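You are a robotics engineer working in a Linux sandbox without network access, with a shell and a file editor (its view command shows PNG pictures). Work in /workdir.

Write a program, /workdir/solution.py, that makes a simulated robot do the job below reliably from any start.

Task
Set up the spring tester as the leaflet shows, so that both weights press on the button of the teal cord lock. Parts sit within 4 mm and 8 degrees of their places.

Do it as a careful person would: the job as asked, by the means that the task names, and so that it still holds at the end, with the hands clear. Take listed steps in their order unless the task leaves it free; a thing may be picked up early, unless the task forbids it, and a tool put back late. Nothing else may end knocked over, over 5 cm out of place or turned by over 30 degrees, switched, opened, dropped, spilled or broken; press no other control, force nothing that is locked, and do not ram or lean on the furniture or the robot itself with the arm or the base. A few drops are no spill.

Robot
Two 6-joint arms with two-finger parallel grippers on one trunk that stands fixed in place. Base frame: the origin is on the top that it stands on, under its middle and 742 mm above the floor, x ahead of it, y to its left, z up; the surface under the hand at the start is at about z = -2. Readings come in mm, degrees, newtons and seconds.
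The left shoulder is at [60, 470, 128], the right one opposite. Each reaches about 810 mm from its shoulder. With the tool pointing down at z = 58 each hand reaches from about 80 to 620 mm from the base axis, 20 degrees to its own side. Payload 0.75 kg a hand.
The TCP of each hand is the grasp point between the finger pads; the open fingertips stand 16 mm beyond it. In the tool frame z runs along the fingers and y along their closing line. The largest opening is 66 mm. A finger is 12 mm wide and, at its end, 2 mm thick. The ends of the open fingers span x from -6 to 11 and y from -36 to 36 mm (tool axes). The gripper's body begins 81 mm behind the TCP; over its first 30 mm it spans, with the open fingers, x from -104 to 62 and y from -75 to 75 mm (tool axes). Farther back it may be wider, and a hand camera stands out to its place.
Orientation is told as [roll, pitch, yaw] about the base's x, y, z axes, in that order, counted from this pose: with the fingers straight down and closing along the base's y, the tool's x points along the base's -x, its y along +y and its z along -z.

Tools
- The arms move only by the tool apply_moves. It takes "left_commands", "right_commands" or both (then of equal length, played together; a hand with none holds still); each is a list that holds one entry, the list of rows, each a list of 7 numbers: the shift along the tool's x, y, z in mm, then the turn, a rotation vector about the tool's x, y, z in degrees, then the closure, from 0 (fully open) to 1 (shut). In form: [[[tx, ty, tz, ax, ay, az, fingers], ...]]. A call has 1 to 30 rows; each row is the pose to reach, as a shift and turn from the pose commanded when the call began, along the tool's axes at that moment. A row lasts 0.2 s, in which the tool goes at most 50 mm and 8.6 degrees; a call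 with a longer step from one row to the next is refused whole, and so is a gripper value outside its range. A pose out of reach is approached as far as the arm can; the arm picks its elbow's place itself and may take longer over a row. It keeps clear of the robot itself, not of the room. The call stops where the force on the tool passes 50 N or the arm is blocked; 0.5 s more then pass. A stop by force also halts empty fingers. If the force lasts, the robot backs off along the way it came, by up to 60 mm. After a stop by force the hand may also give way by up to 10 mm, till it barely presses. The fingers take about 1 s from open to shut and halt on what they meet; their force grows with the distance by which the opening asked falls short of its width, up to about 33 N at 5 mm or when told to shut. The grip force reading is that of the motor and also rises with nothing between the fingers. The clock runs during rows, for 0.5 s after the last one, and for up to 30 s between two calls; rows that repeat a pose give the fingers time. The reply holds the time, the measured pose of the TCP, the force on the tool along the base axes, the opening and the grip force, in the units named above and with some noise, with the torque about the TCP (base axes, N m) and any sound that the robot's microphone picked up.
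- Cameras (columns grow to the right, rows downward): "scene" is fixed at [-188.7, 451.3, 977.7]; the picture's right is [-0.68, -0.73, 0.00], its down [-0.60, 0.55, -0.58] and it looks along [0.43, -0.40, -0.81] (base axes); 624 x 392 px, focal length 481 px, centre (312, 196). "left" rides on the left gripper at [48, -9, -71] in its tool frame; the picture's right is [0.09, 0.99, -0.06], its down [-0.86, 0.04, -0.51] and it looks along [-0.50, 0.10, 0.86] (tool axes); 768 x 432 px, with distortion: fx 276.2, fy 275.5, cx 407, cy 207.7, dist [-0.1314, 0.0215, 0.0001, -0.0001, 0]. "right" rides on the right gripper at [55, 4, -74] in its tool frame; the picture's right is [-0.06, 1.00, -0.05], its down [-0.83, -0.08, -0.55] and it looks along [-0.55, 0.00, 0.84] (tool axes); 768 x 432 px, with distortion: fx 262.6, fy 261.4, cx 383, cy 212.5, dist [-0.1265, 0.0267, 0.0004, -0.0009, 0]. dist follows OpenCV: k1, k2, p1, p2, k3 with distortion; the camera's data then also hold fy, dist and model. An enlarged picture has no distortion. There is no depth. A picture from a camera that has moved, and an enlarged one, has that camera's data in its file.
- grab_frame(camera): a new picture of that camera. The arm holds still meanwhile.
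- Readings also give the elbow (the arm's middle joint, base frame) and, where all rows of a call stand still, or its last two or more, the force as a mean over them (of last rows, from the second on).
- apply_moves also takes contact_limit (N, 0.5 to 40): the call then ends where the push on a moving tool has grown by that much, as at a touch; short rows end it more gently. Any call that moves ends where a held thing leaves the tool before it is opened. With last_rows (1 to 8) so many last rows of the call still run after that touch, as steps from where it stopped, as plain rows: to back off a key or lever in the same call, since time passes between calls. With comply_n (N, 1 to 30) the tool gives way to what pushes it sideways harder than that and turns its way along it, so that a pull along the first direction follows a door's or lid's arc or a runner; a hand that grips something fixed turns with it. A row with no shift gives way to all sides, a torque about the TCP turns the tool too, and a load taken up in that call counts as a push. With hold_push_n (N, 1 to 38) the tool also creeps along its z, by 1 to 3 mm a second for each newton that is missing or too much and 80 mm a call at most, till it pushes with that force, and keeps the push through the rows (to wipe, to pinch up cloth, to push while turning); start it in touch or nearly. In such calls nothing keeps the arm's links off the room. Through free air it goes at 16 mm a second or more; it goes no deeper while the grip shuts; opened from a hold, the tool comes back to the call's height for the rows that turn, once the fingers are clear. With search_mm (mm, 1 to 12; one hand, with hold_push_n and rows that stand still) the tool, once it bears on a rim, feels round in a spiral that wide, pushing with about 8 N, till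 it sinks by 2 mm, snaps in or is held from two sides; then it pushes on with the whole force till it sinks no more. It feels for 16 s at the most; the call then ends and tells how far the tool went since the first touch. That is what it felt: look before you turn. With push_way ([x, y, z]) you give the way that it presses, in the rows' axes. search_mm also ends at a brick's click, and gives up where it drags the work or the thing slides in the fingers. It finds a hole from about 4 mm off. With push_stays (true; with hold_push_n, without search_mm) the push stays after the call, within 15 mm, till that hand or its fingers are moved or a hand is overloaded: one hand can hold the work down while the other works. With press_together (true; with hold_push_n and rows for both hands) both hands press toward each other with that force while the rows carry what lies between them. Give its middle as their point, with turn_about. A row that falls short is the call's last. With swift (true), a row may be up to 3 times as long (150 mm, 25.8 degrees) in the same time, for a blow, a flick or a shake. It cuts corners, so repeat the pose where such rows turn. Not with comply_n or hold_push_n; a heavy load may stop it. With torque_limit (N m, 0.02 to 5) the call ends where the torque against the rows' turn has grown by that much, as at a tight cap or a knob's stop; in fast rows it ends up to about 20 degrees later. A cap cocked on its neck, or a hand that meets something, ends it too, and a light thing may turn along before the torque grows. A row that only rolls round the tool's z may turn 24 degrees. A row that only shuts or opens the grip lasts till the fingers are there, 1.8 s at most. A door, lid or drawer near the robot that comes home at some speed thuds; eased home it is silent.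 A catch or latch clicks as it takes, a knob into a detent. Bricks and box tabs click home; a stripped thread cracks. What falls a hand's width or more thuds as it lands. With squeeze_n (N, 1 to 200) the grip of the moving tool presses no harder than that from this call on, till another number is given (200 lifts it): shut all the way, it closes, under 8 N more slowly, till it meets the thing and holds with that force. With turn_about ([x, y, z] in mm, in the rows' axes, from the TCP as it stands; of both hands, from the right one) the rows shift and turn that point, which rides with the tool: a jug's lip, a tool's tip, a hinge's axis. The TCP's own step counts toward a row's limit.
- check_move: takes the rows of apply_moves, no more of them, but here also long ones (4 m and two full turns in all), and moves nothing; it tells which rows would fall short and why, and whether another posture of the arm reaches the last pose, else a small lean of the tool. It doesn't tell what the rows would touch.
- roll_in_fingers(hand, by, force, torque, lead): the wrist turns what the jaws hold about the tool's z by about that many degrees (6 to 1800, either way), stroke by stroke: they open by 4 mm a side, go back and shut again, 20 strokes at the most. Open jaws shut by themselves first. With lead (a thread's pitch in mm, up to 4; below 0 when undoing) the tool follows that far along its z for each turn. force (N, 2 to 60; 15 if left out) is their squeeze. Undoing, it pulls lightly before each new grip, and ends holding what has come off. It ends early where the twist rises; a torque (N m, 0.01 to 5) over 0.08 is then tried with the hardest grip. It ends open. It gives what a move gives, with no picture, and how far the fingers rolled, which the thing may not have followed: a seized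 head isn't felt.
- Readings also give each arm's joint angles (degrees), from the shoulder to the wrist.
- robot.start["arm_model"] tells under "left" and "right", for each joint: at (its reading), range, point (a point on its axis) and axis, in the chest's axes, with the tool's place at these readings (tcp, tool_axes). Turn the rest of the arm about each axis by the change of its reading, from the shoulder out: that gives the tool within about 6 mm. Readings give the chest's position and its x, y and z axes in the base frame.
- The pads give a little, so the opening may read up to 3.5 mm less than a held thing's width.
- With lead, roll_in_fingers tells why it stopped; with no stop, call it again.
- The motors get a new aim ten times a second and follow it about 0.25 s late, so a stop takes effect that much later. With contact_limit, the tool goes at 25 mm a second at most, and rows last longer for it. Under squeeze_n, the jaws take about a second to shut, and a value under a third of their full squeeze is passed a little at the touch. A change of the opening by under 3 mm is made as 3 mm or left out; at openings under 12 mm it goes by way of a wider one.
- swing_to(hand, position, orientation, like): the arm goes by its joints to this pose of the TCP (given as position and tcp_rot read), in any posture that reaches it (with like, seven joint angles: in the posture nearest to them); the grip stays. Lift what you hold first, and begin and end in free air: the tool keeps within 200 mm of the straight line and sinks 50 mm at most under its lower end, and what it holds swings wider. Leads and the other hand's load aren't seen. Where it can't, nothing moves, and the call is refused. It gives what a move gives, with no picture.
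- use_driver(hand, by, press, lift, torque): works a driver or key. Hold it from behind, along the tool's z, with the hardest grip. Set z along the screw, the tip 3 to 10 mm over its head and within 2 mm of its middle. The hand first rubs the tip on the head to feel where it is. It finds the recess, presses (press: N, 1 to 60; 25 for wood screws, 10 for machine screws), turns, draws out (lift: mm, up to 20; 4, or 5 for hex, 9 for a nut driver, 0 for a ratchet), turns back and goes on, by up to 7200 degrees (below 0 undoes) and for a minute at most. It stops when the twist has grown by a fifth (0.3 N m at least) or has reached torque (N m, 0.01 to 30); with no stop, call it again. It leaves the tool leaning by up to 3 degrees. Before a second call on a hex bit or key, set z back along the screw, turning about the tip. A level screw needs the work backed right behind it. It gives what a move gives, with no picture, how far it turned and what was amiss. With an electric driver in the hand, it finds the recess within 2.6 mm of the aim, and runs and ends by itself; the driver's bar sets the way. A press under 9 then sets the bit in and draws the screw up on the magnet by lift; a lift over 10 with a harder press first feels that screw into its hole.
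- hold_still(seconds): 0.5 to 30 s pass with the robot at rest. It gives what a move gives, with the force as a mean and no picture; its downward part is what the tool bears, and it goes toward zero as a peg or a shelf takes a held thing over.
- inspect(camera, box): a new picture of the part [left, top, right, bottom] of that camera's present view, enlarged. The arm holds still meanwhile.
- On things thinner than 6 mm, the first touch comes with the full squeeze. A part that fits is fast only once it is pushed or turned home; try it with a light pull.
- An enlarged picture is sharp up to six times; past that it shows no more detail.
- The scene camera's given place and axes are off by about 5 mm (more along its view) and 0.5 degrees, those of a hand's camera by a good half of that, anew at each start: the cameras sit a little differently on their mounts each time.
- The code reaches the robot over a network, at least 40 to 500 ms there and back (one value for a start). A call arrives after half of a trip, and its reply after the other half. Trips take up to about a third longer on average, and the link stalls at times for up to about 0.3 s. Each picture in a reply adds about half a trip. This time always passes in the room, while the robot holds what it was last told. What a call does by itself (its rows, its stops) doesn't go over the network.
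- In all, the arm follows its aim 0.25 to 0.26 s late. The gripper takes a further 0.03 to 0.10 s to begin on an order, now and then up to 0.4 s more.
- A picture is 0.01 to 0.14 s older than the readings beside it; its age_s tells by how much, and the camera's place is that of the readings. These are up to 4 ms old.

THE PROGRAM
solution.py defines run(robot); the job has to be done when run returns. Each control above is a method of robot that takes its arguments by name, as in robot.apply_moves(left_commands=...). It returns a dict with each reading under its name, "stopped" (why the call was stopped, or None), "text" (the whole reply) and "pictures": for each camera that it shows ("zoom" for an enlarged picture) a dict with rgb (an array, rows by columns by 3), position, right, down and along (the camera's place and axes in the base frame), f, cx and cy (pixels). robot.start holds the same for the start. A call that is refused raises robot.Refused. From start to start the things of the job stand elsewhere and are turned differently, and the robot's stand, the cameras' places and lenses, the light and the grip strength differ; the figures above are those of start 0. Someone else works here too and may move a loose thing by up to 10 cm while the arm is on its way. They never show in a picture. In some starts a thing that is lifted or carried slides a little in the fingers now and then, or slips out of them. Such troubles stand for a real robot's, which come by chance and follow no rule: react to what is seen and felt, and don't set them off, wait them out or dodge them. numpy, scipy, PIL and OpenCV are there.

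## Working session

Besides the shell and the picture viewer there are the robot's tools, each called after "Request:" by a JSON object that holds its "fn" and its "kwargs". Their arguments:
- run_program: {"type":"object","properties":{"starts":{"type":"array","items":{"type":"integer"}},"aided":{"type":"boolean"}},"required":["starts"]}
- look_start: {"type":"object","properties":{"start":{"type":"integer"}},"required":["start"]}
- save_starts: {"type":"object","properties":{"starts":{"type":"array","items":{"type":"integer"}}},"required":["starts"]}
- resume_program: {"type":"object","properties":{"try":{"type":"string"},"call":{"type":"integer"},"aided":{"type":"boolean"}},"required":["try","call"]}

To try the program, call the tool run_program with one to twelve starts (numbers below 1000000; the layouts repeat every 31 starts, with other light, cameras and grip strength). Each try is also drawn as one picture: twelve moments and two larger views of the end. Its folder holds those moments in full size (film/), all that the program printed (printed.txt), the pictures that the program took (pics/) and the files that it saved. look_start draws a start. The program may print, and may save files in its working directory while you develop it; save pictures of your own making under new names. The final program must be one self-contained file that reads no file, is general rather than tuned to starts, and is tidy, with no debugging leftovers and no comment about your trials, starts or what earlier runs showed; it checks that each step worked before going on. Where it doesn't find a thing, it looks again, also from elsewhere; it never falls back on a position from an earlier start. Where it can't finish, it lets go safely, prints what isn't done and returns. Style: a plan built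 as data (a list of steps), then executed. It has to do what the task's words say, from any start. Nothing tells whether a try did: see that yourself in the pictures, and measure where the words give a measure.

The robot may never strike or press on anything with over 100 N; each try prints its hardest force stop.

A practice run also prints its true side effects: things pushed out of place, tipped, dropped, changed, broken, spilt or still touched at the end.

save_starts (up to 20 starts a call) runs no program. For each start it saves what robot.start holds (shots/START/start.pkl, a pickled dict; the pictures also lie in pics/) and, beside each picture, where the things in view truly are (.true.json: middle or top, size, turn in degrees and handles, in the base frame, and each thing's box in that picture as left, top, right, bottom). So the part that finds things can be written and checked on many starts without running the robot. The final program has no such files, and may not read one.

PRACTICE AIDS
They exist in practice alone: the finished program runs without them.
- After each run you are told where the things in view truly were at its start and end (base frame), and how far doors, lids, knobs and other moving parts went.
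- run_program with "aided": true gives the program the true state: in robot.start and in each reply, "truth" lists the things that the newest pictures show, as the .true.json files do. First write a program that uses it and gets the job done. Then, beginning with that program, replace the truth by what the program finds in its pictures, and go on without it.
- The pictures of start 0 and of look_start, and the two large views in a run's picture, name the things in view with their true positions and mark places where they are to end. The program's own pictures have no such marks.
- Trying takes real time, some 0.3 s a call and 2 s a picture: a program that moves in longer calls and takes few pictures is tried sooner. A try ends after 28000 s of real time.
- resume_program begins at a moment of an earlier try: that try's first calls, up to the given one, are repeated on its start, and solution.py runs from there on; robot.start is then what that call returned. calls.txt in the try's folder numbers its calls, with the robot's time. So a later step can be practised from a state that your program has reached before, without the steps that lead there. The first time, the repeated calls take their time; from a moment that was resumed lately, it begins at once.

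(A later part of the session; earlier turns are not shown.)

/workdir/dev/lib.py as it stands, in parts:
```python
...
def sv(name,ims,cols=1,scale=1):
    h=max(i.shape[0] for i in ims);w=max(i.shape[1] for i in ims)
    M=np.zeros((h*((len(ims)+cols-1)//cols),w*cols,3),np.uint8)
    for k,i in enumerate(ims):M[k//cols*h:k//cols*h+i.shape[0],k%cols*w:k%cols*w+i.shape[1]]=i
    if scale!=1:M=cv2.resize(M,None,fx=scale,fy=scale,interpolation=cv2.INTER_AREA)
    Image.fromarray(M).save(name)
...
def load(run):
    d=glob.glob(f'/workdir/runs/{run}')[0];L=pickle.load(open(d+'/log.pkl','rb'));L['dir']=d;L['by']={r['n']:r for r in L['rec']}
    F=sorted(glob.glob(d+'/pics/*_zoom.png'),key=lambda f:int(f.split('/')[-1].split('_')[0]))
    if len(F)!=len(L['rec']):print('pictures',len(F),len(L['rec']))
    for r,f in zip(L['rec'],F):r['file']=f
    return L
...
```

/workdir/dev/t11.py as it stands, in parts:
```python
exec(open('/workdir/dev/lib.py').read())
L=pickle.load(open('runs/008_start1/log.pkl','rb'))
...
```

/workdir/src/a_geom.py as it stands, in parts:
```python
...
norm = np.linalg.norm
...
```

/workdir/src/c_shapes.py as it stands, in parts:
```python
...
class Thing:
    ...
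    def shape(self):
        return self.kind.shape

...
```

View /workdir/runs/063_start40013/film.png

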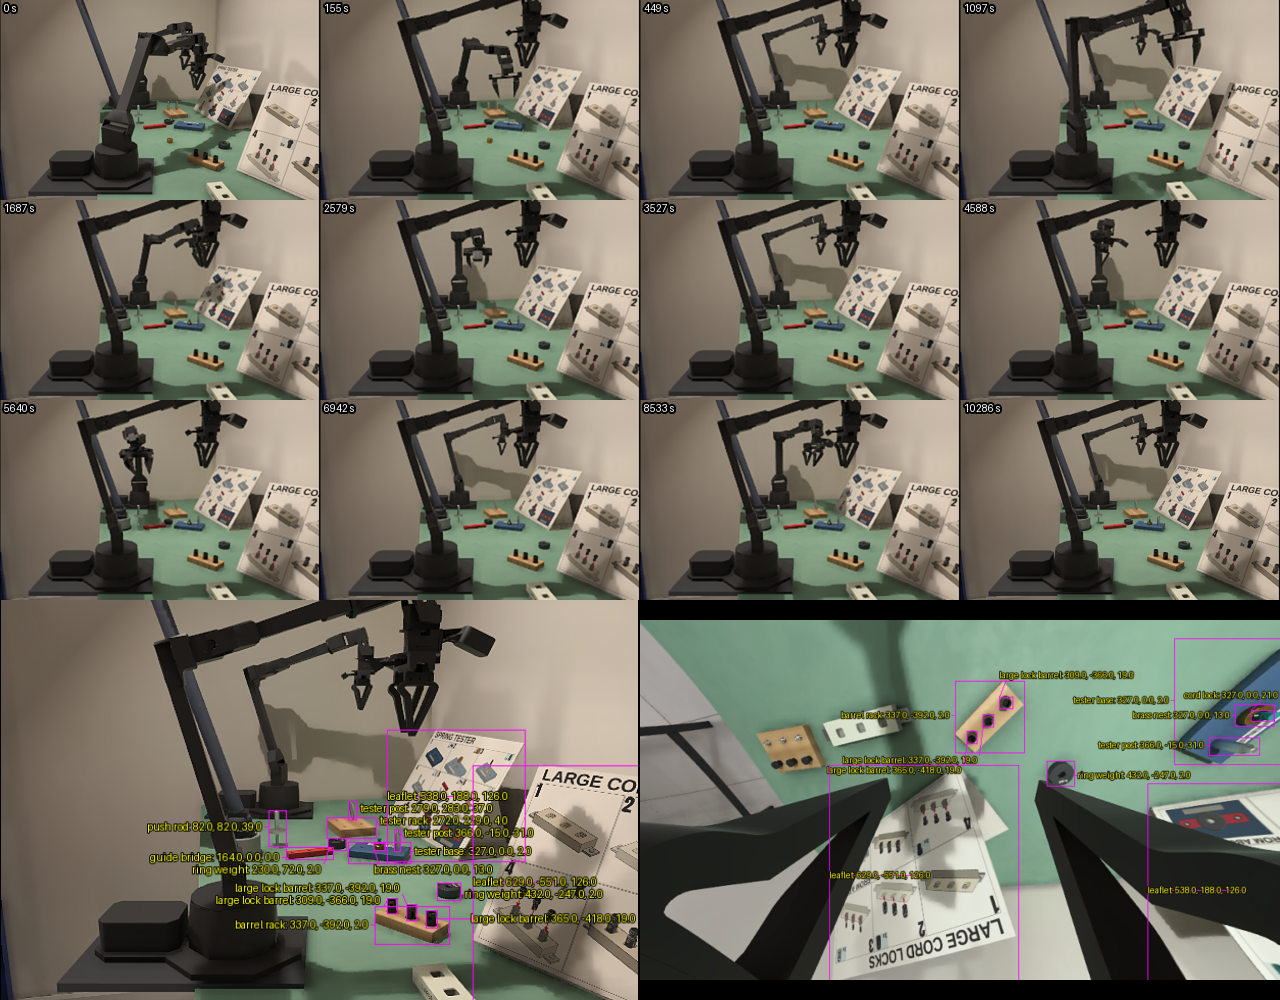

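```bash
cd /workdir && cat src/c_shapes.py; cat dev/lib.py
```

```text
# ---------------------------------------------------------------- shapes


class Shape:
    """Convex pieces, which hide and bump, and the edges that a picture shows.

    Edges are `lines` (two ends), and, round upright axes, `rings` (x, z, radius, depth under z)
    and the outlines of `sleeves` (x, radius, foot, top).
    """

    def __init__(self, pieces, lines=(), rings=(), sleeves=()):
        self.faces = [np.unique(ConvexHull(piece).equations.round(5), axis=0) for piece in pieces]
        self.pieces, self.lines, self.rings, self.sleeves = pieces, list(lines), list(rings), list(sleeves)
        self.corners = np.vstack(pieces)
        self.middle = (self.corners.min(0) + self.corners.max(0)) / 2
        self.radius = norm(self.corners - self.middle, axis=1).max()
        self.height = self.corners[:, 2].max()

    def joined(self, other, x, z):
        place = x * X + z * Z
        return Shape(self.pieces + [piece + place for piece in other.pieces],
                     self.lines + [line + place for line in other.lines],
                     self.rings + [np.add(ring, (x, z, 0, 0)) for ring in other.rings],
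                     self.sleeves + [np.add(sleeve, (x, 0, z, z)) for sleeve in other.sleeves])

    def gap(self, points):
        return np.min([(points @ face[:, :3].T + face[:, 3]).max(-1) for face in self.faces], 0)

    def hides(self, points, eye):
        hidden = np.zeros(len(points), bool)
        close = norm(np.cross(unit(points - eye), self.middle - eye), axis=1) < self.radius
        for face in self.faces:
            near, far = points[close] @ face[:, :3].T + face[:, 3] + 0.15, face[:, :3] @ eye + face[:, 3] + 0.15
            crossing = near / (near - far + 1e-9)
            hidden[close] |= np.where(near >= far, crossing, 0).max(1) < np.where(near < far, crossing, 1).min(1)
        return hidden

    def edges(self, eye, spacing):
        """Points on the edges, their directions, and the points whose being in sight counts for them."""
        lines, rows = list(self.lines), []
        for x, radius, foot, top in self.sleeves:
            aside = np.degrees(np.arccos(radius / max(norm((eye - x * X)[:2]), radius)))
            for rim in x * X + radius * turns_about(2, heading(eye - x * X) + np.array([aside, -aside]))[..., 0]:
                lines.append((rim + foot * Z, rim + top * Z))
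        for a, b in np.array(lines, float):
            count = int(norm(np.cross(b - a, unit(eye - a))) / spacing + 0.5)
            points = a + np.outer(np.arange(count) + 0.5, b - a) / max(count, 1)
            rows.append(np.hstack([points, 0 * points + unit(b - a), points]))
        for x, z, radius, depth in self.rings:
            axes = turns_about(2, np.linspace(0, 360, int(6.3 * radius / spacing) + 2, endpoint=False))
            points = (x, 0, z) + radius * axes[..., 0]
            rows.append(np.hstack([points - depth * Z, axes[..., 1], points]))
        return np.split(np.vstack(rows), 3, axis=1)


def rectangle(xs, ys, z):
    corners = box(xs, ys, [z])[[0, 1, 3, 2, 0]]
    return list(zip(corners, corners[1:]))


def hole(x, z, radius, chamfer):
    return [(x, z, radius, chamfer), (x, z, radius + chamfer, 0)]


def drum(*levels):
    """Corners of a round piece with a (radius, z) at each level."""
    spokes = turns_about(2, np.arange(0, 360, 15.0))[..., 0]
    return np.vstack([radius * spokes + z * Z for radius, z in levels])


def block(length, width, height, rings=(), marks=()):
    xs, ys = (-length / 2, length / 2), (-width / 2, width / 2)
    uprights = list(zip(box(xs, ys, [0]), box(xs, ys, [height])))
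    lines = [*rectangle(xs, ys, 0), *rectangle(xs, ys, height), *uprights, *marks]
    return Shape([box(xs, ys, (0, height))], lines, rings)


def turned(*sections, rings=()):
    """A stack of cylinders, each (radius, foot, top, chamfer at the foot, chamfer at the top)."""
    levels = [{(r - low, foot), (r, foot + low), (r, top - high), (r - high, top)}
              for r, foot, top, low, high in sections]
    rims = [(0, z, radius, 0) for level in levels for radius, z in sorted(level)]
    return Shape([drum(*level) for level in levels], (), [*rims, *rings],
                 [(0, r, foot + low, top - high) for r, foot, top, low, high in sections])


def finger_shape(opening):
    """Both fingers in the tool's frame, drawn a little too large."""
    blade = np.vstack([box((-3.5, 9.5), (-1, 3.5), [17.5]), box((-30, 30), (7, 36), [-57])])
    mount = box((-30, 30), (7, 90), (-75, -45))
    return Shape([(piece + Y * opening / 2) * (1, side, 1) for piece in (blade, mount) for side in (1, -1)])


def hand_balls(opening):
    """Balls (x, y, z, radius) that fill the hand, in the tool's frame."""
    balls = [(50, 0, -82, 17), (35, 0, -92, 16), (-12, 0, -120, 38), (-60, 0, -115, 30), (-95, 0, -116, 36),
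             (0, 0, -165, 40), (0, 0, -200, 42), *[(*place, 19) for place in box((-5, 16), range(-65, 66, 26), [-86])]]
    for depth, across, side in box((1, 4, 8, 14, 22, 33, 47, 63, 80), (-1, 0, 1), (-1, 1)):
        radius = 0.75 + 0.17 * depth
        balls.append((3 - 0.04 * depth + across * (4.2 + 0.14 * depth),
                      side * (opening / 2 + 0.11 * depth + radius), 16 - depth, radius))
    return np.array(balls)


HAND = Shape([box((-120, 65), (-80, 80), (-240, 20))])
TRUNK = Shape([drum((56, -10), (56, 65), (40, 125)) - 5 * X,
               np.vstack([drum((32, 100)) - 5 * X, box((-250, -70), (-60, 60), [750])]),
               *[box((-155, 182), (y - 102, y + 102), (-10, 22)) for y in (-470, 470)],
               *[np.vstack([box((-140, 135), (y - 75, y + 75), (0, 80)), box((20, 100), (y - 60, y + 60), [160])])
                 for y in (-470, 470)]])
LEAFLET = Shape([np.vstack([box((0, 193), (-215, 215), (-10, 3)), box([135], (-215, 215), [268])])])
FENCE = Shape([np.vstack([box((-200, 600), [-680], (-200, 900)), box((-200, 180), [565], (-200, 900)),
                          box([600], [485], (-200, 900))])])  # the arms keep inside it, off the walls


# ---------------------------------------------------------------- the things of the job

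UPRIGHT = 0 * Z
ANY_SPIN = frame(turns_about(2, np.arange(0, 360, 15.0)))
END_FOR_END = frame(turn(180 * Y), 59 * Z)


@dataclass(eq=False)
class Kind:
    name: str
    shape: Shape
    colour: object  # a test on a pixel's redness, blueness and lightness, each against the table's
    size: float  # scale of its patch of colour
    deck: float  # height of that patch
    rests: tuple = (UPRIGHT,)  # turns to the ways in which it can lie, the likeliest first
    grips: tuple = ()  # where the fingertips pinch it (shift and turn), each with its width there
    spins: tuple = tuple(ANY_SPIN)  # moves that leave it looking the same
    parks: tuple = (UPRIGHT,)  # the rests in which it may be put down on the table
    weight: float = 0.4
    plain: bool = False  # whether it has its colour all over
    headings: tuple = (0,)  # how it may be turned against its patch
    aside: tuple = (0, 0)  # how far it is held off its seat for the camera to see past: at least, and at full lean
    short: float = 0.0  # how far short of its seat it is let go, where pressing would buckle the sprung stack

    def lying(self, rest, yaw, place):
        """Its pose when it lies that way with its middle over a place."""
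        pose = frame(turn(yaw * Z) @ turn(rest)) @ shift(-self.shape.middle)
        return shift(place - carry(pose, self.shape.corners)[:, 2].min() * Z) @ pose


BASE = Kind("base", block(130, 80, 18, hole(-42, 18, 4.2, 1) + hole(0, 18, 12.2, 1) + hole(42, 18, 4.2, 1),
                          rectangle((-35, 35), (-35.5, -22.5), 18)),
            lambda red, blue, light: (blue > 0.15) & (blue - red > 0.17) & (blue + red > 0), 36, 18, headings=(0, 180))
RACK = Kind("rack", block(124, 100, 22),
            lambda red, blue, light: (red - blue > 0.28) & (abs(red - 0.35) < 0.2), 40, 22, headings=(0, 90))
BRIDGE = Kind("bridge", block(108, 22, 14, hole(-42, 14, 4.3, 1) + hole(0, 14, 4.2, 1) + hole(42, 14, 4.3, 1)),
              lambda red, blue, light: (red > 0.45) & (red + blue > 0.3), 16, 14, (UPRIGHT, 90 * X, 14 * Y),
              tuple(((x, 0, 7, roll, 0, 0), width) for roll, width in ((0, 22), (90, 14))
                    for x in (0, -22, 22, -44, 44)),
              tuple(ANY_SPIN[::12]), (UPRIGHT, 40 * X))
WEIGHT = Kind("weight", turned((22, 0, 18, 0, 0), rings=hole(0, 18, 6, 1.2)),
              lambda red, blue, light: is_grey(red, blue) & (light < -0.25), 13, 18, (UPRIGHT, 90 * Y, 38 * Y),
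              (((0, 0, 9.5, 0, 0, 0), 44),), weight=2.0, aside=(25, 100), short=1.2)
ROD = Kind("push rod", turned((4, 0, 36.3, 1, 0), (22, 36.3, 41, 0, 0), (5.5, 41, 91, 0, 1.8)),
           lambda red, blue, light: is_grey(red, blue) & (light > -0.65), 12, 41, (UPRIGHT, 109 * Y, 63 * Y, 86 * Y),
           (((0, 0, 74, 0, 0, 0), 11), ((0, 0, 62, 0, 0, 0), 11)), parks=(109 * Y,), aside=(0, 90))
NEST = Kind("nest", turned((12, 0, 16, 1, 0.5), rings=hole(0, 16, 5.7, 1.3)),
            lambda red, blue, light: (abs(red - 0.35) < 0.27) & (np.minimum(red, 0.3) + blue < -0.08), 8, 16,
            (UPRIGHT, 90 * Y, 180 * Y),
            (((0, 0, 11, 0, 0, 0), 24), ((0, 0, 8, 90, 0, 0), 16), ((0, 0, 5, 0, 0, 0), 24)), parks=(UPRIGHT, 90 * Y))
POST = Kind("post", turned((4, 0, 9.5, 1.2, 0), (7, 9.5, 49.5, 0, 0), (4, 49.5, 59, 0, 1.2)),
            lambda red, blue, light: is_grey(red, blue), 7, 14, (UPRIGHT, 90 * Y, 65 * Y),
            (((0, 0, 38, 0, 0, 0), 14), ((0, 0, 43, 0, 0, 0), 14), ((1, 0, 29.5, 90, 0, 0), 59)),
            (*ANY_SPIN, *END_FOR_END @ ANY_SPIN), (90 * Y,))
LOCK = Kind("cord lock",
            turned((5.3, 0, 15.3, 0, 0), (5, 15.3, 16.7, 0, 0), (3.7, 16.7, 20.7, 0, 0), (5.15, 20.7, 23.1, 0, 0)),
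            lambda red, blue, light: (red < -0.17) & (red + blue < -0.08), 6, 11, (90 * Y, UPRIGHT, 180 * Y),
            (((0, 0, 13.3, 0, 0, 0), 11), ((0, 0, 7, 0, 0, 0), 11), ((3, 0, 11, 90, 0, 0), 21)),
            parks=(UPRIGHT, 90 * Y), weight=0.0, plain=True)
STEEL = (WEIGHT, ROD, POST)
RACK_HOLES = box((-42, 42), (-25, 25), [13])


def is_grey(red, blue):
    return (abs(red - 0.18) < 0.12) & (abs(blue - 0.16) < 0.18) & (abs(red - blue) < 0.24)


def is_table(red, blue):
    return (abs(red) < 0.075) & (blue < 0.07) & (blue > -0.16)


class Thing:
    def __init__(self, kind):
        self.kind = kind
        self.pose = None  # where it was last seen
        self.score = 0.0  # how surely; 0 while it is missing
        self.seat = None  # its pose on the base, once it is fitted
        self.bears = []  # the kind and the place of each part that is fitted to it

    @property
    def shape(self):
        return self.kind.shape

    def middle(self):
        return carry(self.pose, self.shape.middle)


import glob,pickle,json,sys,time
for _f in sorted(glob.glob('/workdir/src/*.py')): exec(compile(open(_f).read(),_f,'exec'))
np.set_printoptions(suppress=True,precision=2,linewidth=200)
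from PIL import Image
def sv(name,ims,cols=1,scale=1):
    h=max(i.shape[0] for i in ims);w=max(i.shape[1] for i in ims)
    M=np.zeros((h*((len(ims)+cols-1)//cols),w*cols,3),np.uint8)
    for k,i in enumerate(ims):M[k//cols*h:k//cols*h+i.shape[0],k%cols*w:k%cols*w+i.shape[1]]=i
    if scale!=1:M=cv2.resize(M,None,fx=scale,fy=scale,interpolation=cv2.INTER_AREA)
    Image.fromarray(M).save(name)
def crop(v,shape,pose,size=400,txt='',blockers=(),gamma=.65,dots=True):
    c=v.project(carry(pose,shape.corners));m=(c.min(0)+c.max(0))/2;h=min((c.max(0)-c.min(0)).max()*.58+3,450)
    k=size/2/h;M=np.array([[k,0,size/2-k*m[0]],[0,k,size/2-k*m[1]]])
    im=cv2.warpAffine((255*(v.image/255)**gamma).astype('u1'),M,(size,size),flags=cv2.INTER_CUBIC)
    if dots:
        p,n,_=v.outline(shape,pose,blockers)
        for u in (v.project(carry(pose,p))-m)*k+size/2: cv2.circle(im,tuple(np.round(u*16).astype(int).tolist()),10,(255,0,255),-1,cv2.LINE_AA,4)
    cv2.putText(im,txt,(3,14),0,.45,(255,255,0),1,cv2.LINE_AA)
    return im
KIND={k.name:k for k in(BASE,RACK,BRIDGE,WEIGHT,ROD,NEST,POST,LOCK)}
SH={'tester base':BASE,'brass nest':NEST,'cord lock':LOCK,'tester post':POST,'guide bridge':BRIDGE,'push rod':ROD,'ring weight':WEIGHT,'tester rack':RACK}
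SH={k:v.shape for k,v in SH.items()}
def true_pose(x,truth=()):
    sh=SH[x['name']]
    if x['name']=='cord lock':
        b=[t for t in truth if t['name']=='teal lock button']
        ax=-unit(np.array(b[0]['axis'])) if b else -turn(Z*x['yaw'])[:,0]
        return frame(swing(Z,ax),np.array(x['centre'])-8*ax)
    return frame(turn(Z*x['yaw']),np.array(x['centre'])-sh.middle[2]*Z)
def level(shape,pose): return shift(carry(pose,shape.middle))

def load(run):
    d=glob.glob(f'/workdir/runs/{run}')[0];L=pickle.load(open(d+'/log.pkl','rb'));L['dir']=d;L['by']={r['n']:r for r in L['rec']}
    F=sorted(glob.glob(d+'/pics/*_zoom.png'),key=lambda f:int(f.split('/')[-1].split('_')[0]))
    if len(F)!=len(L['rec']):print('pictures',len(F),len(L['rec']))
    for r,f in zip(L['rec'],F):r['file']=f
    return L
def view_of(L,n):
    r=L['by'][n];p=dict(r['pic']);p['rgb']=np.array(Image.open(r['file']).convert('RGB'))
    return View(p,r['camera'],(finger_shape(r['opening']),r['tool']),r['greens'] if 'greens' in r else [r['green']]),r
def blockers_of(f): return [(KIND[k].shape if isinstance(k,str) else Shape(*k),p) for k,p in f['blockers']]
def kind_of(f): return replace(KIND[f['kind']],shape=Shape(*f['shape'])) if 'shape' in f else KIND[f['kind']]
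class Fake:
    def __init__(s,start): s.start=start
def job_of(L):
    j=Job(Fake(L['start']));w=j.world;S=L['survey']
    for a,(o,m) in zip(j.arms,L['cal']):
        a.offsets,a.mount=o,m;a.q=a.solve(frame(TOOL_DOWN,(320,.9*a.shoulder[1],330)))
    for t,(n,p,s) in zip(w.things,S['things']):t.pose,t.score=p,s
    w.seen,w.bare,w.room,w.leaflets,w.table,w.mapped=S['seen'],S['bare'],S['room'].astype(float),S['leaflets'],S['table'],True
    return j
def swing(a,b): return turn(unit(np.cross(a,b))*angle_between(a,b))
```

```bash
cd /workdir && cat src/d_vision.py; awk '{print $4}' runs/063_start40013/calls.txt | sort | uniq -c; cat runs/063_start40013/pics/009_zoom.json; awk '$2>330 && $2<520' runs/063_start40013/calls.txt | tr '\n' ';' | head -c 5000
```

```text
# ---------------------------------------------------------------- seeing

Sighting = namedtuple("Sighting", "pose score support share certainty")
CELL = 3.0
MAP = box(np.arange(-30, 720, CELL), np.arange(-750, 600, CELL), [0]).reshape(250, 450, 3)


def blurred(layer, mm):
    return cv2.GaussianBlur(layer.astype(np.float32), (0, 0), mm / CELL)


class View:
    """An undistorted picture, its camera's pose, the fingers' shape and pose, and samples of the table's colour."""

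    def __init__(self, picture, camera, fingers, greens):
        self.camera, self.fingers, self.greens = camera, fingers, greens
        self.focal, self.centre = picture["f"], np.array([picture["cx"], picture["cy"]]) - 0.5
        self.image = cv2.GaussianBlur(np.array(picture["rgb"], np.float32), (0, 0), 0.8)
        self.size = np.array(self.image.shape[1::-1])

    @cached_property
    def tones(self):
        """Colour and, counting less because of shadows, brightness, as logarithms."""
        logs = np.log(self.image + 15)
        return 1.4 * logs - 1.15 * logs.mean(2, keepdims=True)

    @cached_property
    def grain(self):
        """For each pixel, how surely an edge runs there and its direction, as a doubled angle."""
        smooth = cv2.GaussianBlur(self.tones, (0, 0), 1.0)
        slope = (cv2.Sobel(smooth, -1, 1, 0) + 1j * cv2.Sobel(smooth, -1, 0, 1)) / 4
        power = (abs(slope) ** 2).sum(2)
        nearby = 0.5 * power + 0.5 * cv2.dilate(power, np.ones((5, 5)))
        return (slope ** 2).sum(2) / (nearby + 4 * np.median(power) + 2e-4)

    @cached_property
    def colours(self):
        """Each pixel's redness, blueness and lightness."""
        logs = np.log(self.image + 6)
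        return np.dstack([logs[..., 0] - logs[..., 1], logs[..., 2] - logs[..., 1], logs[..., 1]])

    @cached_property
    def tints(self):
        """The colours against the table's. Where green alone is burnt out, red tells how much of it is missing."""
        tints = self.colours - np.median(self.greens or [(-0.15, -0.15, 5.2)], 0)
        burnt = (self.image[..., 1:2] > 250) & (self.image[..., :1] < 249)
        return tints + burnt * np.maximum(tints[..., :1], 0) * (-1, -1, 1)

    def sample_green(self):
        """Takes the commonest colour in front of the robot for the table's."""
        places = box(range(40, 400, 4), range(-350, 350, 4), [0])
        colours = self.at(self.colours, self.project(places[self.shows(places, [(TRUNK, np.eye(4))])]))
        colours = colours[(colours[:, 2] > 4.2) & (colours[:, 2] < 5.54)]
        for tolerance in (0.12, 0.06):
            if len(colours) > 1000:
                colours = colours[norm((colours - np.median(colours, 0))[:, :2], axis=1) < tolerance]
        if len(colours) > 1000:
            self.greens.append((*np.median(colours[:, :2], 0), np.percentile(colours[:, 2], 70)))

    def from_above(self, z):
        """The tints on the map's cells at a height, and which cells the picture covers steeply enough."""
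        pixels, rays = self.project(MAP + z * Z), MAP + z * Z - self.camera[:3, 3]
        covered = ((pixels > 0) & (pixels < self.size - 1)).all(2) & (unit(rays)[..., 2] < -0.55)
        return np.moveaxis(self.at(self.tints, pixels), 2, 0), covered

    def patches(self, kind, z):
        """The middle and the heading of each patch on the table that has a kind's colour and size."""
        tints, covered = self.from_above(z)
        mask = kind.colour(*tints) & covered
        merit = blurred(mask, kind.size) - blurred(mask, 1.6 * kind.size)
        peaks = (merit > 0.13) & (merit == cv2.dilate(merit, np.ones((int(kind.size) | 1,) * 2)))
        peaks &= blurred(is_table(*tints[:2]) & covered, kind.size + 20) > 0.06
        peaks[peaks] = self.shows(MAP[peaks] + z * Z, [(TRUNK, np.eye(4))])
        for peak in MAP[peaks][np.argsort(-merit[peaks])]:
            cells = MAP[mask][norm(MAP[mask] - peak, axis=1) < 1.3 * kind.shape.radius]
            middle, (length, width), yaw = cv2.minAreaRect(cells[:, :2].astype(np.float32))
            yield np.append(middle, 0) if kind.shape.lines else peak, yaw + 90 * (width > length)

    def project(self, points):
        local = carry(inverse(self.camera), points)
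        return local[..., :2] / np.maximum(local[..., 2:], 1e-3) * self.focal + self.centre

    def shows(self, points, blockers=()):
        pixels = self.project(points)
        shown = ((pixels > 3) & (pixels < self.size - 4)).all(1)
        for shape, pose in [self.fingers, *blockers]:
            back = inverse(pose)
            shown[shown] = ~shape.hides(carry(back, points[shown]), carry(back, self.camera[:3, 3]))
        return shown

    def at(self, layer, pixels):
        columns, rows = np.moveaxis(np.clip(pixels + 0.5, 0, self.size - 1).astype(int), -1, 0)
        return layer[rows, columns]

    def outline(self, shape, pose, blockers):
        """The edge points in sight, their normals in the picture, and what share of all edges they are."""
        eye = carry(inverse(pose), self.camera[:3, 3])
        points, ways, probes = shape.edges(eye, max(2.5 * norm(eye - shape.middle) / self.focal, shape.radius / 35))
        facing = ~shape.hides(probes, eye) & (norm(np.cross(ways, unit(points - eye)), axis=1) > 0.4)
        shown = facing & self.shows(carry(pose, probes), blockers)
        along = unit(self.project(carry(pose, points + 0.01 * ways)) - self.project(carry(pose, points)))
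        return points[shown], along[shown, ::-1] * (1, -1), shown.sum() / facing.sum()

    def crossings(self, pixels, normals, reach):
        """Along each normal, the distances to the four clearest edges and their weights."""
        steps = np.arange(-reach - 2, reach + 3.0)
        spots = (pixels[:, None] + steps[:, None] * normals[:, None]).astype(np.float32)
        aside = (normals[:, None, ::-1] * (1.5, -1.5)).astype(np.float32)
        sharp, clear = (norm(strip[:, 2:] - strip[:, :-2], axis=2) for strip in (
            sum(cv2.remap(layer, spots + k * aside, None, cv2.INTER_LINEAR, borderMode=cv2.BORDER_REPLICATE)
                for k in (-1, 0, 1)) / 3 for layer in (self.image, self.tones)))
        before, peak, after = sharp[:, :-2], sharp[:, 1:-1], sharp[:, 2:]
        is_peak = (peak > before) & (peak >= after)
        distance = steps[2:-2] + is_peak * 0.5 * (before - after) / (before - 2 * peak + after - 1e-6)
        weight = is_peak * clear[:, 1:-1] ** 2 / (clear[:, 1:-1] ** 2 + 0.05 ** 2)
        best = np.argsort(-weight, axis=1)[:, :4]
        return np.take_along_axis(distance, best, 1), np.take_along_axis(weight, best, 1)

    def locate(self, kind, pose, pivot, doubt, blockers=()):
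        """Fits a thing's edges to the picture. `doubt` is how far it may be shifted and turned in `pivot`'s axes."""
        shape, doubt, held = kind.shape, np.array(doubt, float), inverse(pivot) @ pose
        unseen = Sighting(pose, 0.0, 0.0, 0.0, np.zeros((6, 6)))
        coloured = np.ones(self.size[::-1], bool)
        if kind.plain:
            red, blue, light = np.moveaxis(self.tints, 2, 0)
            coloured = cv2.dilate(np.uint8(kind.colour(red, blue, light) | (light < -1.6)), np.ones((7, 7))) > 0

        def agreement(pixels, normals):
            along = (self.at(self.grain, pixels) * (normals[:, 0] - 1j * normals[:, 1]) ** 2).real
            return np.where(self.at(coloured, pixels), along + 0.15 * kind.plain, -0.6)

        def placed(change):
            return pivot @ nudge(change * doubt) @ held

        def flow(change, points):
            pixels = self.project(carry(placed(change), points))
            moved = [self.project(carry(placed(change + step), points)) for step in np.eye(6) * 1e-3]
            return pixels, np.stack(moved - pixels, -1) * 1e3

        def slid(change):
            """The best plain shift of the outline across the picture, and its merit."""
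            points, normals, _ = self.outline(shape, placed(change), blockers)
            if len(points) < 12:
                return -np.inf, change
            few = slice(None, None, len(points) // 160 + 1)
            pixels, motion = flow(change, points[few])
            drift = motion.mean(0) * (1, 1, 1, 0, 0, 0)
            spread = drift @ drift.T + np.eye(2)
            reach = np.minimum(3 * np.sqrt(np.diag(spread)), 70)
            slides = box(*[np.arange(-r, r, max(1.0, r / 35)) for r in reach], [0])[:, :2]
            changes = change + slides @ inverse(spread) @ drift
            merit = agreement(pixels + slides[:, None], normals[few]).mean(1) - 0.008 * (changes ** 2).sum(1)
            return merit.max(), changes[merit.argmax()]

        loosest = 3 + doubt[3:].argmax()
        turns = (0, -0.6, 0.6, -1.2, 1.2, -2, 2) if doubt[loosest] > 2.5 else (0,)
        change = max((slid(np.eye(6)[loosest] * amount) for amount in turns), key=lambda option: option[0])[1]
        noise = max(0.3, 0.15 * self.focal / norm(carry(pose, shape.middle) - self.camera[:3, 3]))
        for width in (6.0, 3.0, 1.5):
            points, normals, share = self.outline(shape, placed(change), blockers)
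            if len(points) < 12:
                return unseen
            pixels, motion = flow(change, points)
            slopes, first = (motion * normals[..., None]).sum(1), change
            distance, weight = self.crossings(pixels, normals, int(2 * width))
            for blur in width * np.array([1, 0.8, 0.65, 0.5, 0.45, 0.4]):
                pull = weight * np.exp(-0.5 * ((distance - (slopes @ (change - first))[:, None]) / blur) ** 2)
                wanted = (pull * distance).sum(1) / (pull.sum(1) + 1e-9) + slopes @ first
                trust = pull.sum(1) / (pull.sum(1) + 0.15) * min(1, 30 / len(points)) / (noise ** 2 + (blur / 3) ** 2)
                certainty = slopes.T @ (slopes * trust[:, None])
                change = np.linalg.solve(certainty + np.eye(6), slopes.T @ (trust * wanted))
        pixels = self.project(carry(placed(change), points))
        match, apart = agreement(pixels, normals), np.unique(pixels // 4, axis=0, return_index=True)[1]
        return Sighting(placed(change), match.mean() * min(1, share / 0.25) - 0.002 * change @ change,
                        (match[apart] - 0.1).sum(), share, certainty / np.outer(doubt, doubt))


    581 apply_moves
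    335 hold_still
   2707 inspect
      5 swing_to
{"position": [97.0, -85.2, 334.4], "right": [-0.838, 0.5378, -0.0931], "down": [0.3481, 0.6579, 0.6678], "along": [0.4204, 0.5271, -0.7386], "f": 247.3, "cx": 377.6, "cy": 231.7, "age_s": 0.038}142 333.9 s apply_moves;143 337.3 s apply_moves;144 341.5 s apply_moves;145 342.6 s hold_still;146 342.7 s inspect;147 350.7 s apply_moves;148 351.9 s apply_moves;149 356.7 s apply_moves;150 357.8 s hold_still;151 357.9 s inspect;152 360.2 s apply_moves;153 361.4 s apply_moves;154 362.8 s apply_moves;155 364.8 s apply_moves;156 366.0 s apply_moves;157 367.2 s apply_moves;158 368.4 s apply_moves;159 369.6 s apply_moves;160 370.8 s apply_moves;161 372.0 s apply_moves;162 374.5 s apply_moves;163 375.7 s apply_moves;164 378.1 s apply_moves;165 379.1 s hold_still;166 380.2 s hold_still;167 380.3 s inspect;168 385.5 s apply_moves;169 386.6 s hold_still;170 386.7 s inspect;171 387.1 s inspect;172 388.9 s apply_moves;173 390.5 s apply_moves;174 391.6 s hold_still;175 391.7 s inspect;176 391.9 s inspect;177 393.6 s apply_moves;178 394.9 s apply_moves;179 396.0 s apply_moves;180 397.2 s apply_moves;181 398.4 s apply_moves;182 399.6 s apply_moves;183 400.8 s apply_moves;184 402.0 s apply_moves;185 403.4 s apply_moves;186 404.6 s apply_moves;187 405.8 s apply_moves;188 407.1 s apply_moves;189 412.5 s apply_moves;190 413.9 s apply_moves;191 415.1 s apply_moves;192 416.9 s apply_moves;193 419.1 s apply_moves;194 420.5 s apply_moves;195 421.6 s hold_still;196 421.7 s inspect;197 421.9 s inspect;198 448.8 s apply_moves;199 450.0 s apply_moves;200 455.4 s apply_moves;201 456.5 s hold_still;202 456.6 s inspect;203 457.0 s inspect;204 484.2 s apply_moves;205 485.2 s hold_still;206 485.3 s inspect;207 485.8 s inspect;208 509.7 s apply_moves;209 511.7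 s apply_moves;210 512.9 s apply_moves;211 515.1 s apply_moves;212 516.1 s hold_still;213 516.2 s inspect;
```

```bash
cd /workdir && cat > dev/p13.py <<'E'
exec(open('/workdir/dev/lib.py').read())
d='/workdir/runs/063_start40013/pics/'
F=sorted(glob.glob(d+'*_zoom.json'),key=lambda f:int(f.split('/')[-1].split('_')[0]))
P=np.array([279,283,37.])
out=[]
for f in F[:900]:
    j=json.load(open(f))
    if j['f']<700: continue
    r=P-np.array(j['position']);u=np.array([r@j['right'],r@j['down']])/(r@j['along'])*j['f']+(j['cx'],j['cy'])
    im=Image.open(f[:-4]+'png');w,h=im.size
    if norm(u-(w/2,h/2))/j['f']<0.12: out.append((f,im))
print(len(out),[f.split('/')[-1][:4] for f,_ in out])
ims=[]
for f,im in out[:24]:
    a=np.array(im.convert('RGB'));k=300/max(a.shape[:2]);a=cv2.resize(a,None,fx=k,fy=k,interpolation=cv2.INTER_AREA)
    cv2.putText(a,f.split('/')[-1][:4],(3,14),0,.5,(255,255,0),1);ims.append(a)
sv('/workdir/dev/p13.png',ims,6)
E
python3 dev/p13.py
```

```text
100 ['124_', '134_', '142_', '352_', '374_', '375_', '384_', '390_', '403_', '404_', '414_', '431_', '448_', '491_', '493_', '506_', '507_', '509_', '521_', '523_', '526_', '535_', '546_', '552_', '560_', '602_', '608_', '613_', '679_', '694_', '695_', '703_', '704_', '713_', '718_', '719_', '735_', '741_', '765_', '813_', '814_', '815_', '817_', '823_', '826_', '827_', '878_', '883_', '884_', '897_', '937_', '956_', '959_', '961_', '964_', '965_', '975_', '979_', '984_', '989_', '990_', '995_', '1003', '1016', '1024', '1027', '1044', '1079', '1084', '1100', '1104', '1105', '1113', '1117', '1145', '1146', '1150', '1168', '1170', '1194', '1197', '1230', '1241', '1244', '1245', '1246', '1248', '1260', '1261', '1273', '1278', '1282', '1287', '1288', '1300', '1314', '1322', '1325', '1340', '1380']
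```

View /workdir/dev/p13.png

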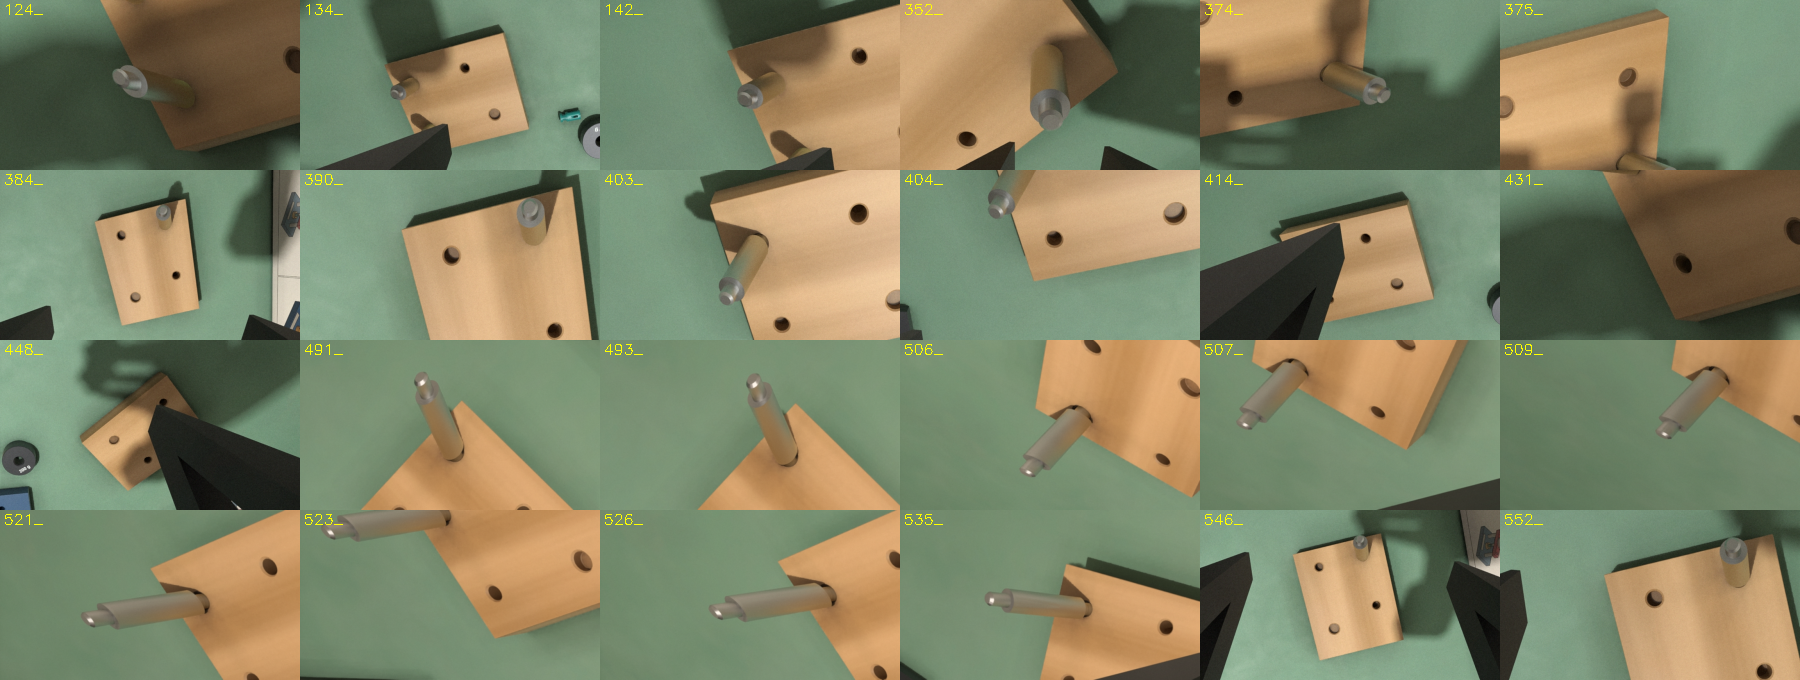

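```bash
cd /workdir && sed -n 350,376p runs/063_start40013/calls.txt | tr '\n' ';'; echo; cat src/a_geom.py | sed -n 1,110p; cat build.sh; cat dev/debug_tail.py
```

```text
350 718.8 s inspect;351 719.5 s inspect;352 720.7 s inspect;353 721.9 s inspect;354 723.9 s inspect;355 730.9 s apply_moves;356 732.0 s hold_still;357 732.0 s inspect;358 732.2 s inspect;359 734.6 s inspect;360 735.0 s inspect;361 735.3 s inspect;362 735.7 s inspect;363 736.1 s inspect;364 736.6 s inspect;365 736.9 s inspect;366 738.1 s inspect;367 739.9 s inspect;368 741.1 s inspect;369 744.9 s apply_moves;370 746.0 s hold_still;371 747.1 s hold_still;372 747.1 s inspect;373 747.3 s inspect;374 749.5 s inspect;375 751.5 s inspect;376 751.9 s inspect;
"""Sets up the spring tester: nest, cord lock, two posts, bridge, push rod and two weights.

The steps are listed in PLAN, at the end of this file. The arms' readings are first corrected against
the tester's base; parts are then found by fitting their edges to the hand cameras' pictures, and each
is measured on the table, in the fingers and in its seat.

Units are mm, degrees and newtons. A pose is a 4 x 4 matrix in the base frame.
"""
import itertools
from collections import defaultdict, namedtuple
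from dataclasses import dataclass, replace
from functools import cached_property

import cv2
import numpy as np
from scipy.optimize import least_squares
from scipy.spatial import ConvexHull
from scipy.spatial.transform import Rotation

# ---------------------------------------------------------------- geometry

X, Y, Z = np.eye(3)
TOOL_DOWN = np.diag([-1.0, 1.0, -1.0])
norm = np.linalg.norm


class Trouble(Exception):
    """A step did not work out."""


def unit(v):
    return v / (norm(v, axis=-1, keepdims=True) + 1e-12)


def turn(vector):
    return cv2.Rodrigues(np.radians(np.asarray(vector, float)))[0]


def turn_vector(matrix):
    return Rotation.from_matrix(matrix[..., :3, :3]).as_rotvec(degrees=True)


def turns_about(axis, angles):
    """Rotation matrices about coordinate axis 0, 1 or 2, for an array of angles."""
    c, s = np.cos(np.radians(angles)), np.sin(np.radians(angles))
    out = np.zeros(np.shape(angles) + (3, 3))
    i, j = (axis + 1) % 3, (axis + 2) % 3
    out[..., axis, axis] = 1
    out[..., i, i], out[..., j, j], out[..., i, j], out[..., j, i] = c, c, -s, s
    return out


def frame(axes=np.eye(3), origin=(0, 0, 0)):
    out = np.zeros(np.broadcast_shapes(np.shape(axes)[:-2], np.shape(origin)[:-1]) + (4, 4))
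    out[..., :3, :3], out[..., :3, 3], out[..., 3, 3] = axes, origin, 1
    return out


def shift(vector):
    return frame(origin=vector)


def nudge(six):
    return frame(turn(six[3:]), six[:3])


def as_six(pose):
    return np.concatenate([pose[..., :3, 3], turn_vector(pose)], -1)


def inverse(pose):
    return np.linalg.inv(pose)


def carry(pose, points):
    return np.asarray(points) @ pose[:3, :3].T + pose[:3, 3]


def angle_between(a, b):
    return np.degrees(np.arccos(np.clip((unit(a) * unit(b)).sum(-1), -1, 1)))


def heading(v):
    return np.degrees(np.arctan2(v[..., 1], v[..., 0]))


def box(xs, ys, zs):
    return np.stack(np.meshgrid(xs, ys, zs, indexing="ij"), -1).reshape(-1, 3).astype(float)


def between(a, b, count):
    """Poses on the straight way from a (left out) to b."""
    step = as_six(inverse(a) @ b)
    return np.array([a @ nudge(step * k / count) for k in range(1, count + 1)])


#!/bin/bash
# ./build.sh [debug [stop-at-step]]
cd /workdir
cat src/*.py > solution.py
if [ "$1" = debug ]; then cat dev/debug_tail.py >> solution.py; echo "STOP='$2'" >> solution.py; fi
python3 -c "import runpy;runpy.run_path('solution.py')" && wc -l solution.py


# ======== dev only
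import pickle,time,traceback
np.set_printoptions(suppress=True,precision=2,linewidth=200)
DBG=open('debug.txt','w');REC=[];JOB=[]
def dbg(*a):
    print(*a,file=DBG,flush=True)
def _wrap(cls,name,after=None,before=None):
    f=getattr(cls,name)
    def g(self,*a,**k):
        if before:before(self,*a,**k)
        r=f(self,*a,**k)
        if after:after(self,r,*a,**k)
        return r
    setattr(cls,name,g)
def _sh(s): return s.__dict__.setdefault('_t',(s.pieces,s.lines,s.rings,s.sleeves))
TN={'base':'tester base','rack':'tester rack','bridge':'guide bridge','weight':'ring weight','push rod':'push rod','nest':'brass nest','post':'tester post','cord lock':'cord lock'}
class _Robot:
    def __init__(s,r): s.r=r;s.n=0;s.truth=None
    def __getattr__(s,k):
        f=getattr(s.r,k)
        if k in('start','Refused'):return f
        def g(**a):
            s.n+=1;r=f(**a);s.last=r
            if k=='inspect':s.truth=r.get('truth')
            if r['stopped'] or 'ound' in r['text']:dbg('   !!',s.n,r['stopped'],[l for l in r['text'].split('\n') if 'ound' in l])
            return r
        return g
def _look(job,view,*a,**k):
    p=dict(job.robot.last['pictures']['zoom']);p.pop('rgb')
    view.rec=dict(n=job.robot.n,pic=p,camera=view.camera,tool=job.arm.tool(),opening=job.arm.opening,side=job.arm.side,q=job.arm.q,fits=[],truth=job.robot.truth,table=job.world.table,wide=not a,greens=list(view.greens));REC.append(view.rec)
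def _locate(view,s,shape,pose,pivot,doubt,blockers=()):
    view.rec['fits'].append(dict(kind=shape.name,start=pose,pivot=pivot,doubt=doubt,pose=s.pose,score=s.score,support=s.support,shape=_sh(shape.shape),blockers=[(_sh(b),p) for b,p in blockers]))
def terr(kind,pose):
    m=carry(pose,{'cord lock':8*Z,'base':9*Z}.get(kind.name,kind.shape.middle))
    c=[m-x['centre'] for x in JOB[0].robot.truth or () if x['name']==TN[kind.name]]
    return 'at '+str(m.round(1))+' z'+str(pose[:3,2])+(' err '+str(min(c,key=norm).round(1)) if c else '')
def _sight(job,r,thing,doubt,*a,**k):
    f=max(REC[-1]['fits'],key=lambda f:f['score']);P=f['pivot']
    dbg('   sight',job.robot.n,thing.kind.name,r,round(f['score'],2),as_six(inverse(P)@f['pose']@inverse(f['start'])@P),terr(thing.kind,f['pose']))
_wrap(Job,'look',_look);_wrap(View,'locate',_locate);_wrap(Job,'sight',_sight)
_wrap(Job,'examine',lambda j,s,kind,*a:dbg('   examine',j.robot.n,kind.name,round(s.score,2),terr(kind,s.pose)))
_wrap(Job,'measure_grip',lambda j,r,*a,**k:dbg('   grip',j.robot.n,len(REC[-1]['fits']),round(max(REC[-1]['fits'],key=lambda f:f['support'])['score'],2),as_six(shift(-PINCH)@j.grip@inverse(j._g)@shift(PINCH)),j.arm.opening,terr(j.held.kind,j.held.pose)),lambda j,*a,**k:setattr(j,'_g',j.grip))
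_wrap(Job,'go',lambda j,r,T:dbg('  go',j.robot.n,j.arm.side,T[:3,3].round(),j.arm.q.round(),'off',(j.arm.tool()-T)[:3,3].round(1)))
_wrap(Arm,'settle',lambda a,r,T,*x,**k:dbg('   settle',a.robot.n-a._n,(a.tool()-T)[:3,3],turn_vector(a.tool()@inverse(T))),lambda a,*x,**k:setattr(a,'_n',a.robot.n))
_wrap(Arm,'line',lambda a,r,T,*x,**k:dbg('   line',a.robot.n,(a.tool()-T)[:3,3],a.reply[a.side+'_ft_force']))
_wrap(Job,'wiggle',lambda j,r,T,*a:dbg('   wiggle',j.robot.n,(j.arm.tool()-T)[:3,3],j.arm.reply[j.arm.side+'_ft_force']))
_wrap(World,'plan',lambda w,m,t,*a:dbg('  plan',t.kind.name,m.arm.side,round(m.cost,1),'lean',np.degrees(np.arcsin(-m.tool[2,0])).round(),m.arm.solve(m.tool).round(),None if m.goal is None else (m.goal[:3,3],m.goal[:3,2]),round(time.process_time()-w._t,1),'s'),lambda w,*a:setattr(w,'_t',time.process_time()))
_wrap(Job,'seek',None,lambda j,t:dbg('  SEEK',t.kind.name))
_wrap(Job,'__init__',lambda j,*a:JOB.append(j))
MOT=[]
_wrap(Arm,'send',lambda a,r,aims,*x,**k:MOT.append(dict(n=a.robot.n,side=a.side,q0=a._q0,q1=a.q,aims=a.angles(aims),load=a.load,f=a.reply[a.side+'_ft_force'],path=a._path,ways=a._ways)),lambda a,*x,**k:setattr(a,'_q0',a.q))
_wrap(Arm,'aims',None,lambda a,path,ways=0.,*x:(setattr(a,'_path',path),setattr(a,'_ways',ways)))
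FAULT=0;DROPPED={}
_follow=Arm.follow;_glide=Arm.glide;FAULTY=()
def _faulty_glide(arm,way):
    job=JOB[0]
    if FAULT and job.held is not None and job.held not in DROPPED and (not FAULTY or job.held.kind.name in FAULTY):
        rng=np.random.default_rng(int(abs(job.robot.start['left_position'][0])*10)+len(DROPPED)+100*FAULT);DROPPED[job.held]=1
        def follow(path,**k):
            n=rng.integers(2,len(path));p=np.vstack([path,path[-1],path[-1]])[:n+3];c=np.where(np.arange(len(p))<n-1,1,1-(job.width+7)/66)
            dbg('  FAULT',job.held.kind.name,n,len(path),arm.tool(path[n])[:3,3].round())
            try:arm.send(arm.aims(p),c)
            finally:arm.opening=0;arm.closure=c[-1]
            raise Trouble('injected drop')
        arm.follow=follow
        try:_glide(arm,way)
        finally:del arm.follow
    _glide(arm,way)
Arm.glide=_faulty_glide
_ti=Trouble.__init__
def _tinit(s,*a): dbg('  TROUBLE',JOB[0].robot.n,*a);_ti(s,*a)
Trouble.__init__=_tinit
_attempt=attempt
def attempt(job,step,*a):
    dbg('STEP',step.name,'call',job.robot.n,'t',job.arm.reply['time_s'],'cpu',round(time.process_time()))
    if STOP and step.name.startswith(STOP):raise SystemExit
    r=_attempt(job,step,*a)
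    if step.action.__name__=='calibrate':
        for a in job.arms:dbg('  CAL',a.side,a.offsets,as_six(inverse(a.told_mount)@a.mount))
        dbg('  CAL base',as_six(job.world.base.pose))
    if step.action.__name__=='survey':
        dbg('  LEAFLETS',[as_six(p).round() for p in job.world.leaflets])
        w=job.world;SURVEY.update(things=[(t.kind.name,t.pose,t.score) for t in w.things],seen=w.seen.copy(),bare=w.bare.copy(),room=w.room.astype('f2'),leaflets=w.leaflets,table=w.table)
    return r
SURVEY={}
_run=run
def run(robot):
    try:_run(_Robot(robot))
    except SystemExit:pass
    finally:
        j=JOB[0];dbg('END call',j.robot.n,'t',j.arm.reply['time_s'],'cpu',round(time.process_time()))
        pickle.dump(dict(rec=REC,survey=SURVEY,mot=MOT,cal=[(a.offsets,a.mount) for a in j.arms],start=dict(robot.start)),open('log.pkl','wb'))
_wrap(Arm,'synchronise',lambda a,r:dbg('   sync',a.robot.n,a.side,(a.tool()-a._s)[:3,3],a.reply['time_s']-a._ts),lambda a:(setattr(a,'_s',a.tool()),setattr(a,'_ts',a.reply['time_s'])))
_wrap(Job,'lookout',lambda j,r,T:dbg('  LOOKOUT',j.held.kind.name,(r-T)[:3,3]) if abs(r-T).max()>0 else None)
```

```bash
cd /workdir && cmp solution.py dev/solution_v7.py && cat src/*.py | cmp - dev/solution_v7.py && echo "src = v7"; sed -n 305,350p runs/063_start40013/calls.txt | tr '\n' ';'
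```

```text
src = v7
305 658.4 s apply_moves;306 659.8 s apply_moves;307 660.9 s hold_still;308 662.0 s hold_still;309 662.1 s inspect;310 662.3 s inspect;311 668.8 s apply_moves;312 669.9 s hold_still;313 670.0 s inspect;314 670.3 s inspect;315 673.3 s apply_moves;316 675.9 s apply_moves;317 677.1 s apply_moves;318 678.3 s apply_moves;319 679.5 s apply_moves;320 682.0 s apply_moves;321 683.2 s apply_moves;322 686.0 s apply_moves;323 686.9 s swing_to;324 688.5 s apply_moves;325 691.2 s apply_moves;326 692.8 s apply_moves;327 695.8 s apply_moves;328 696.9 s hold_still;329 697.0 s inspect;330 697.2 s inspect;331 699.8 s inspect;332 700.2 s inspect;333 700.5 s inspect;334 700.9 s inspect;335 701.3 s inspect;336 701.6 s inspect;337 702.0 s inspect;338 703.4 s inspect;339 704.9 s inspect;340 706.0 s inspect;341 712.8 s apply_moves;342 714.0 s hold_still;343 714.1 s inspect;344 714.3 s inspect;345 716.7 s inspect;346 717.1 s inspect;347 717.4 s inspect;348 717.9 s inspect;349 718.2 s inspect;350 718.8 s inspect;
```

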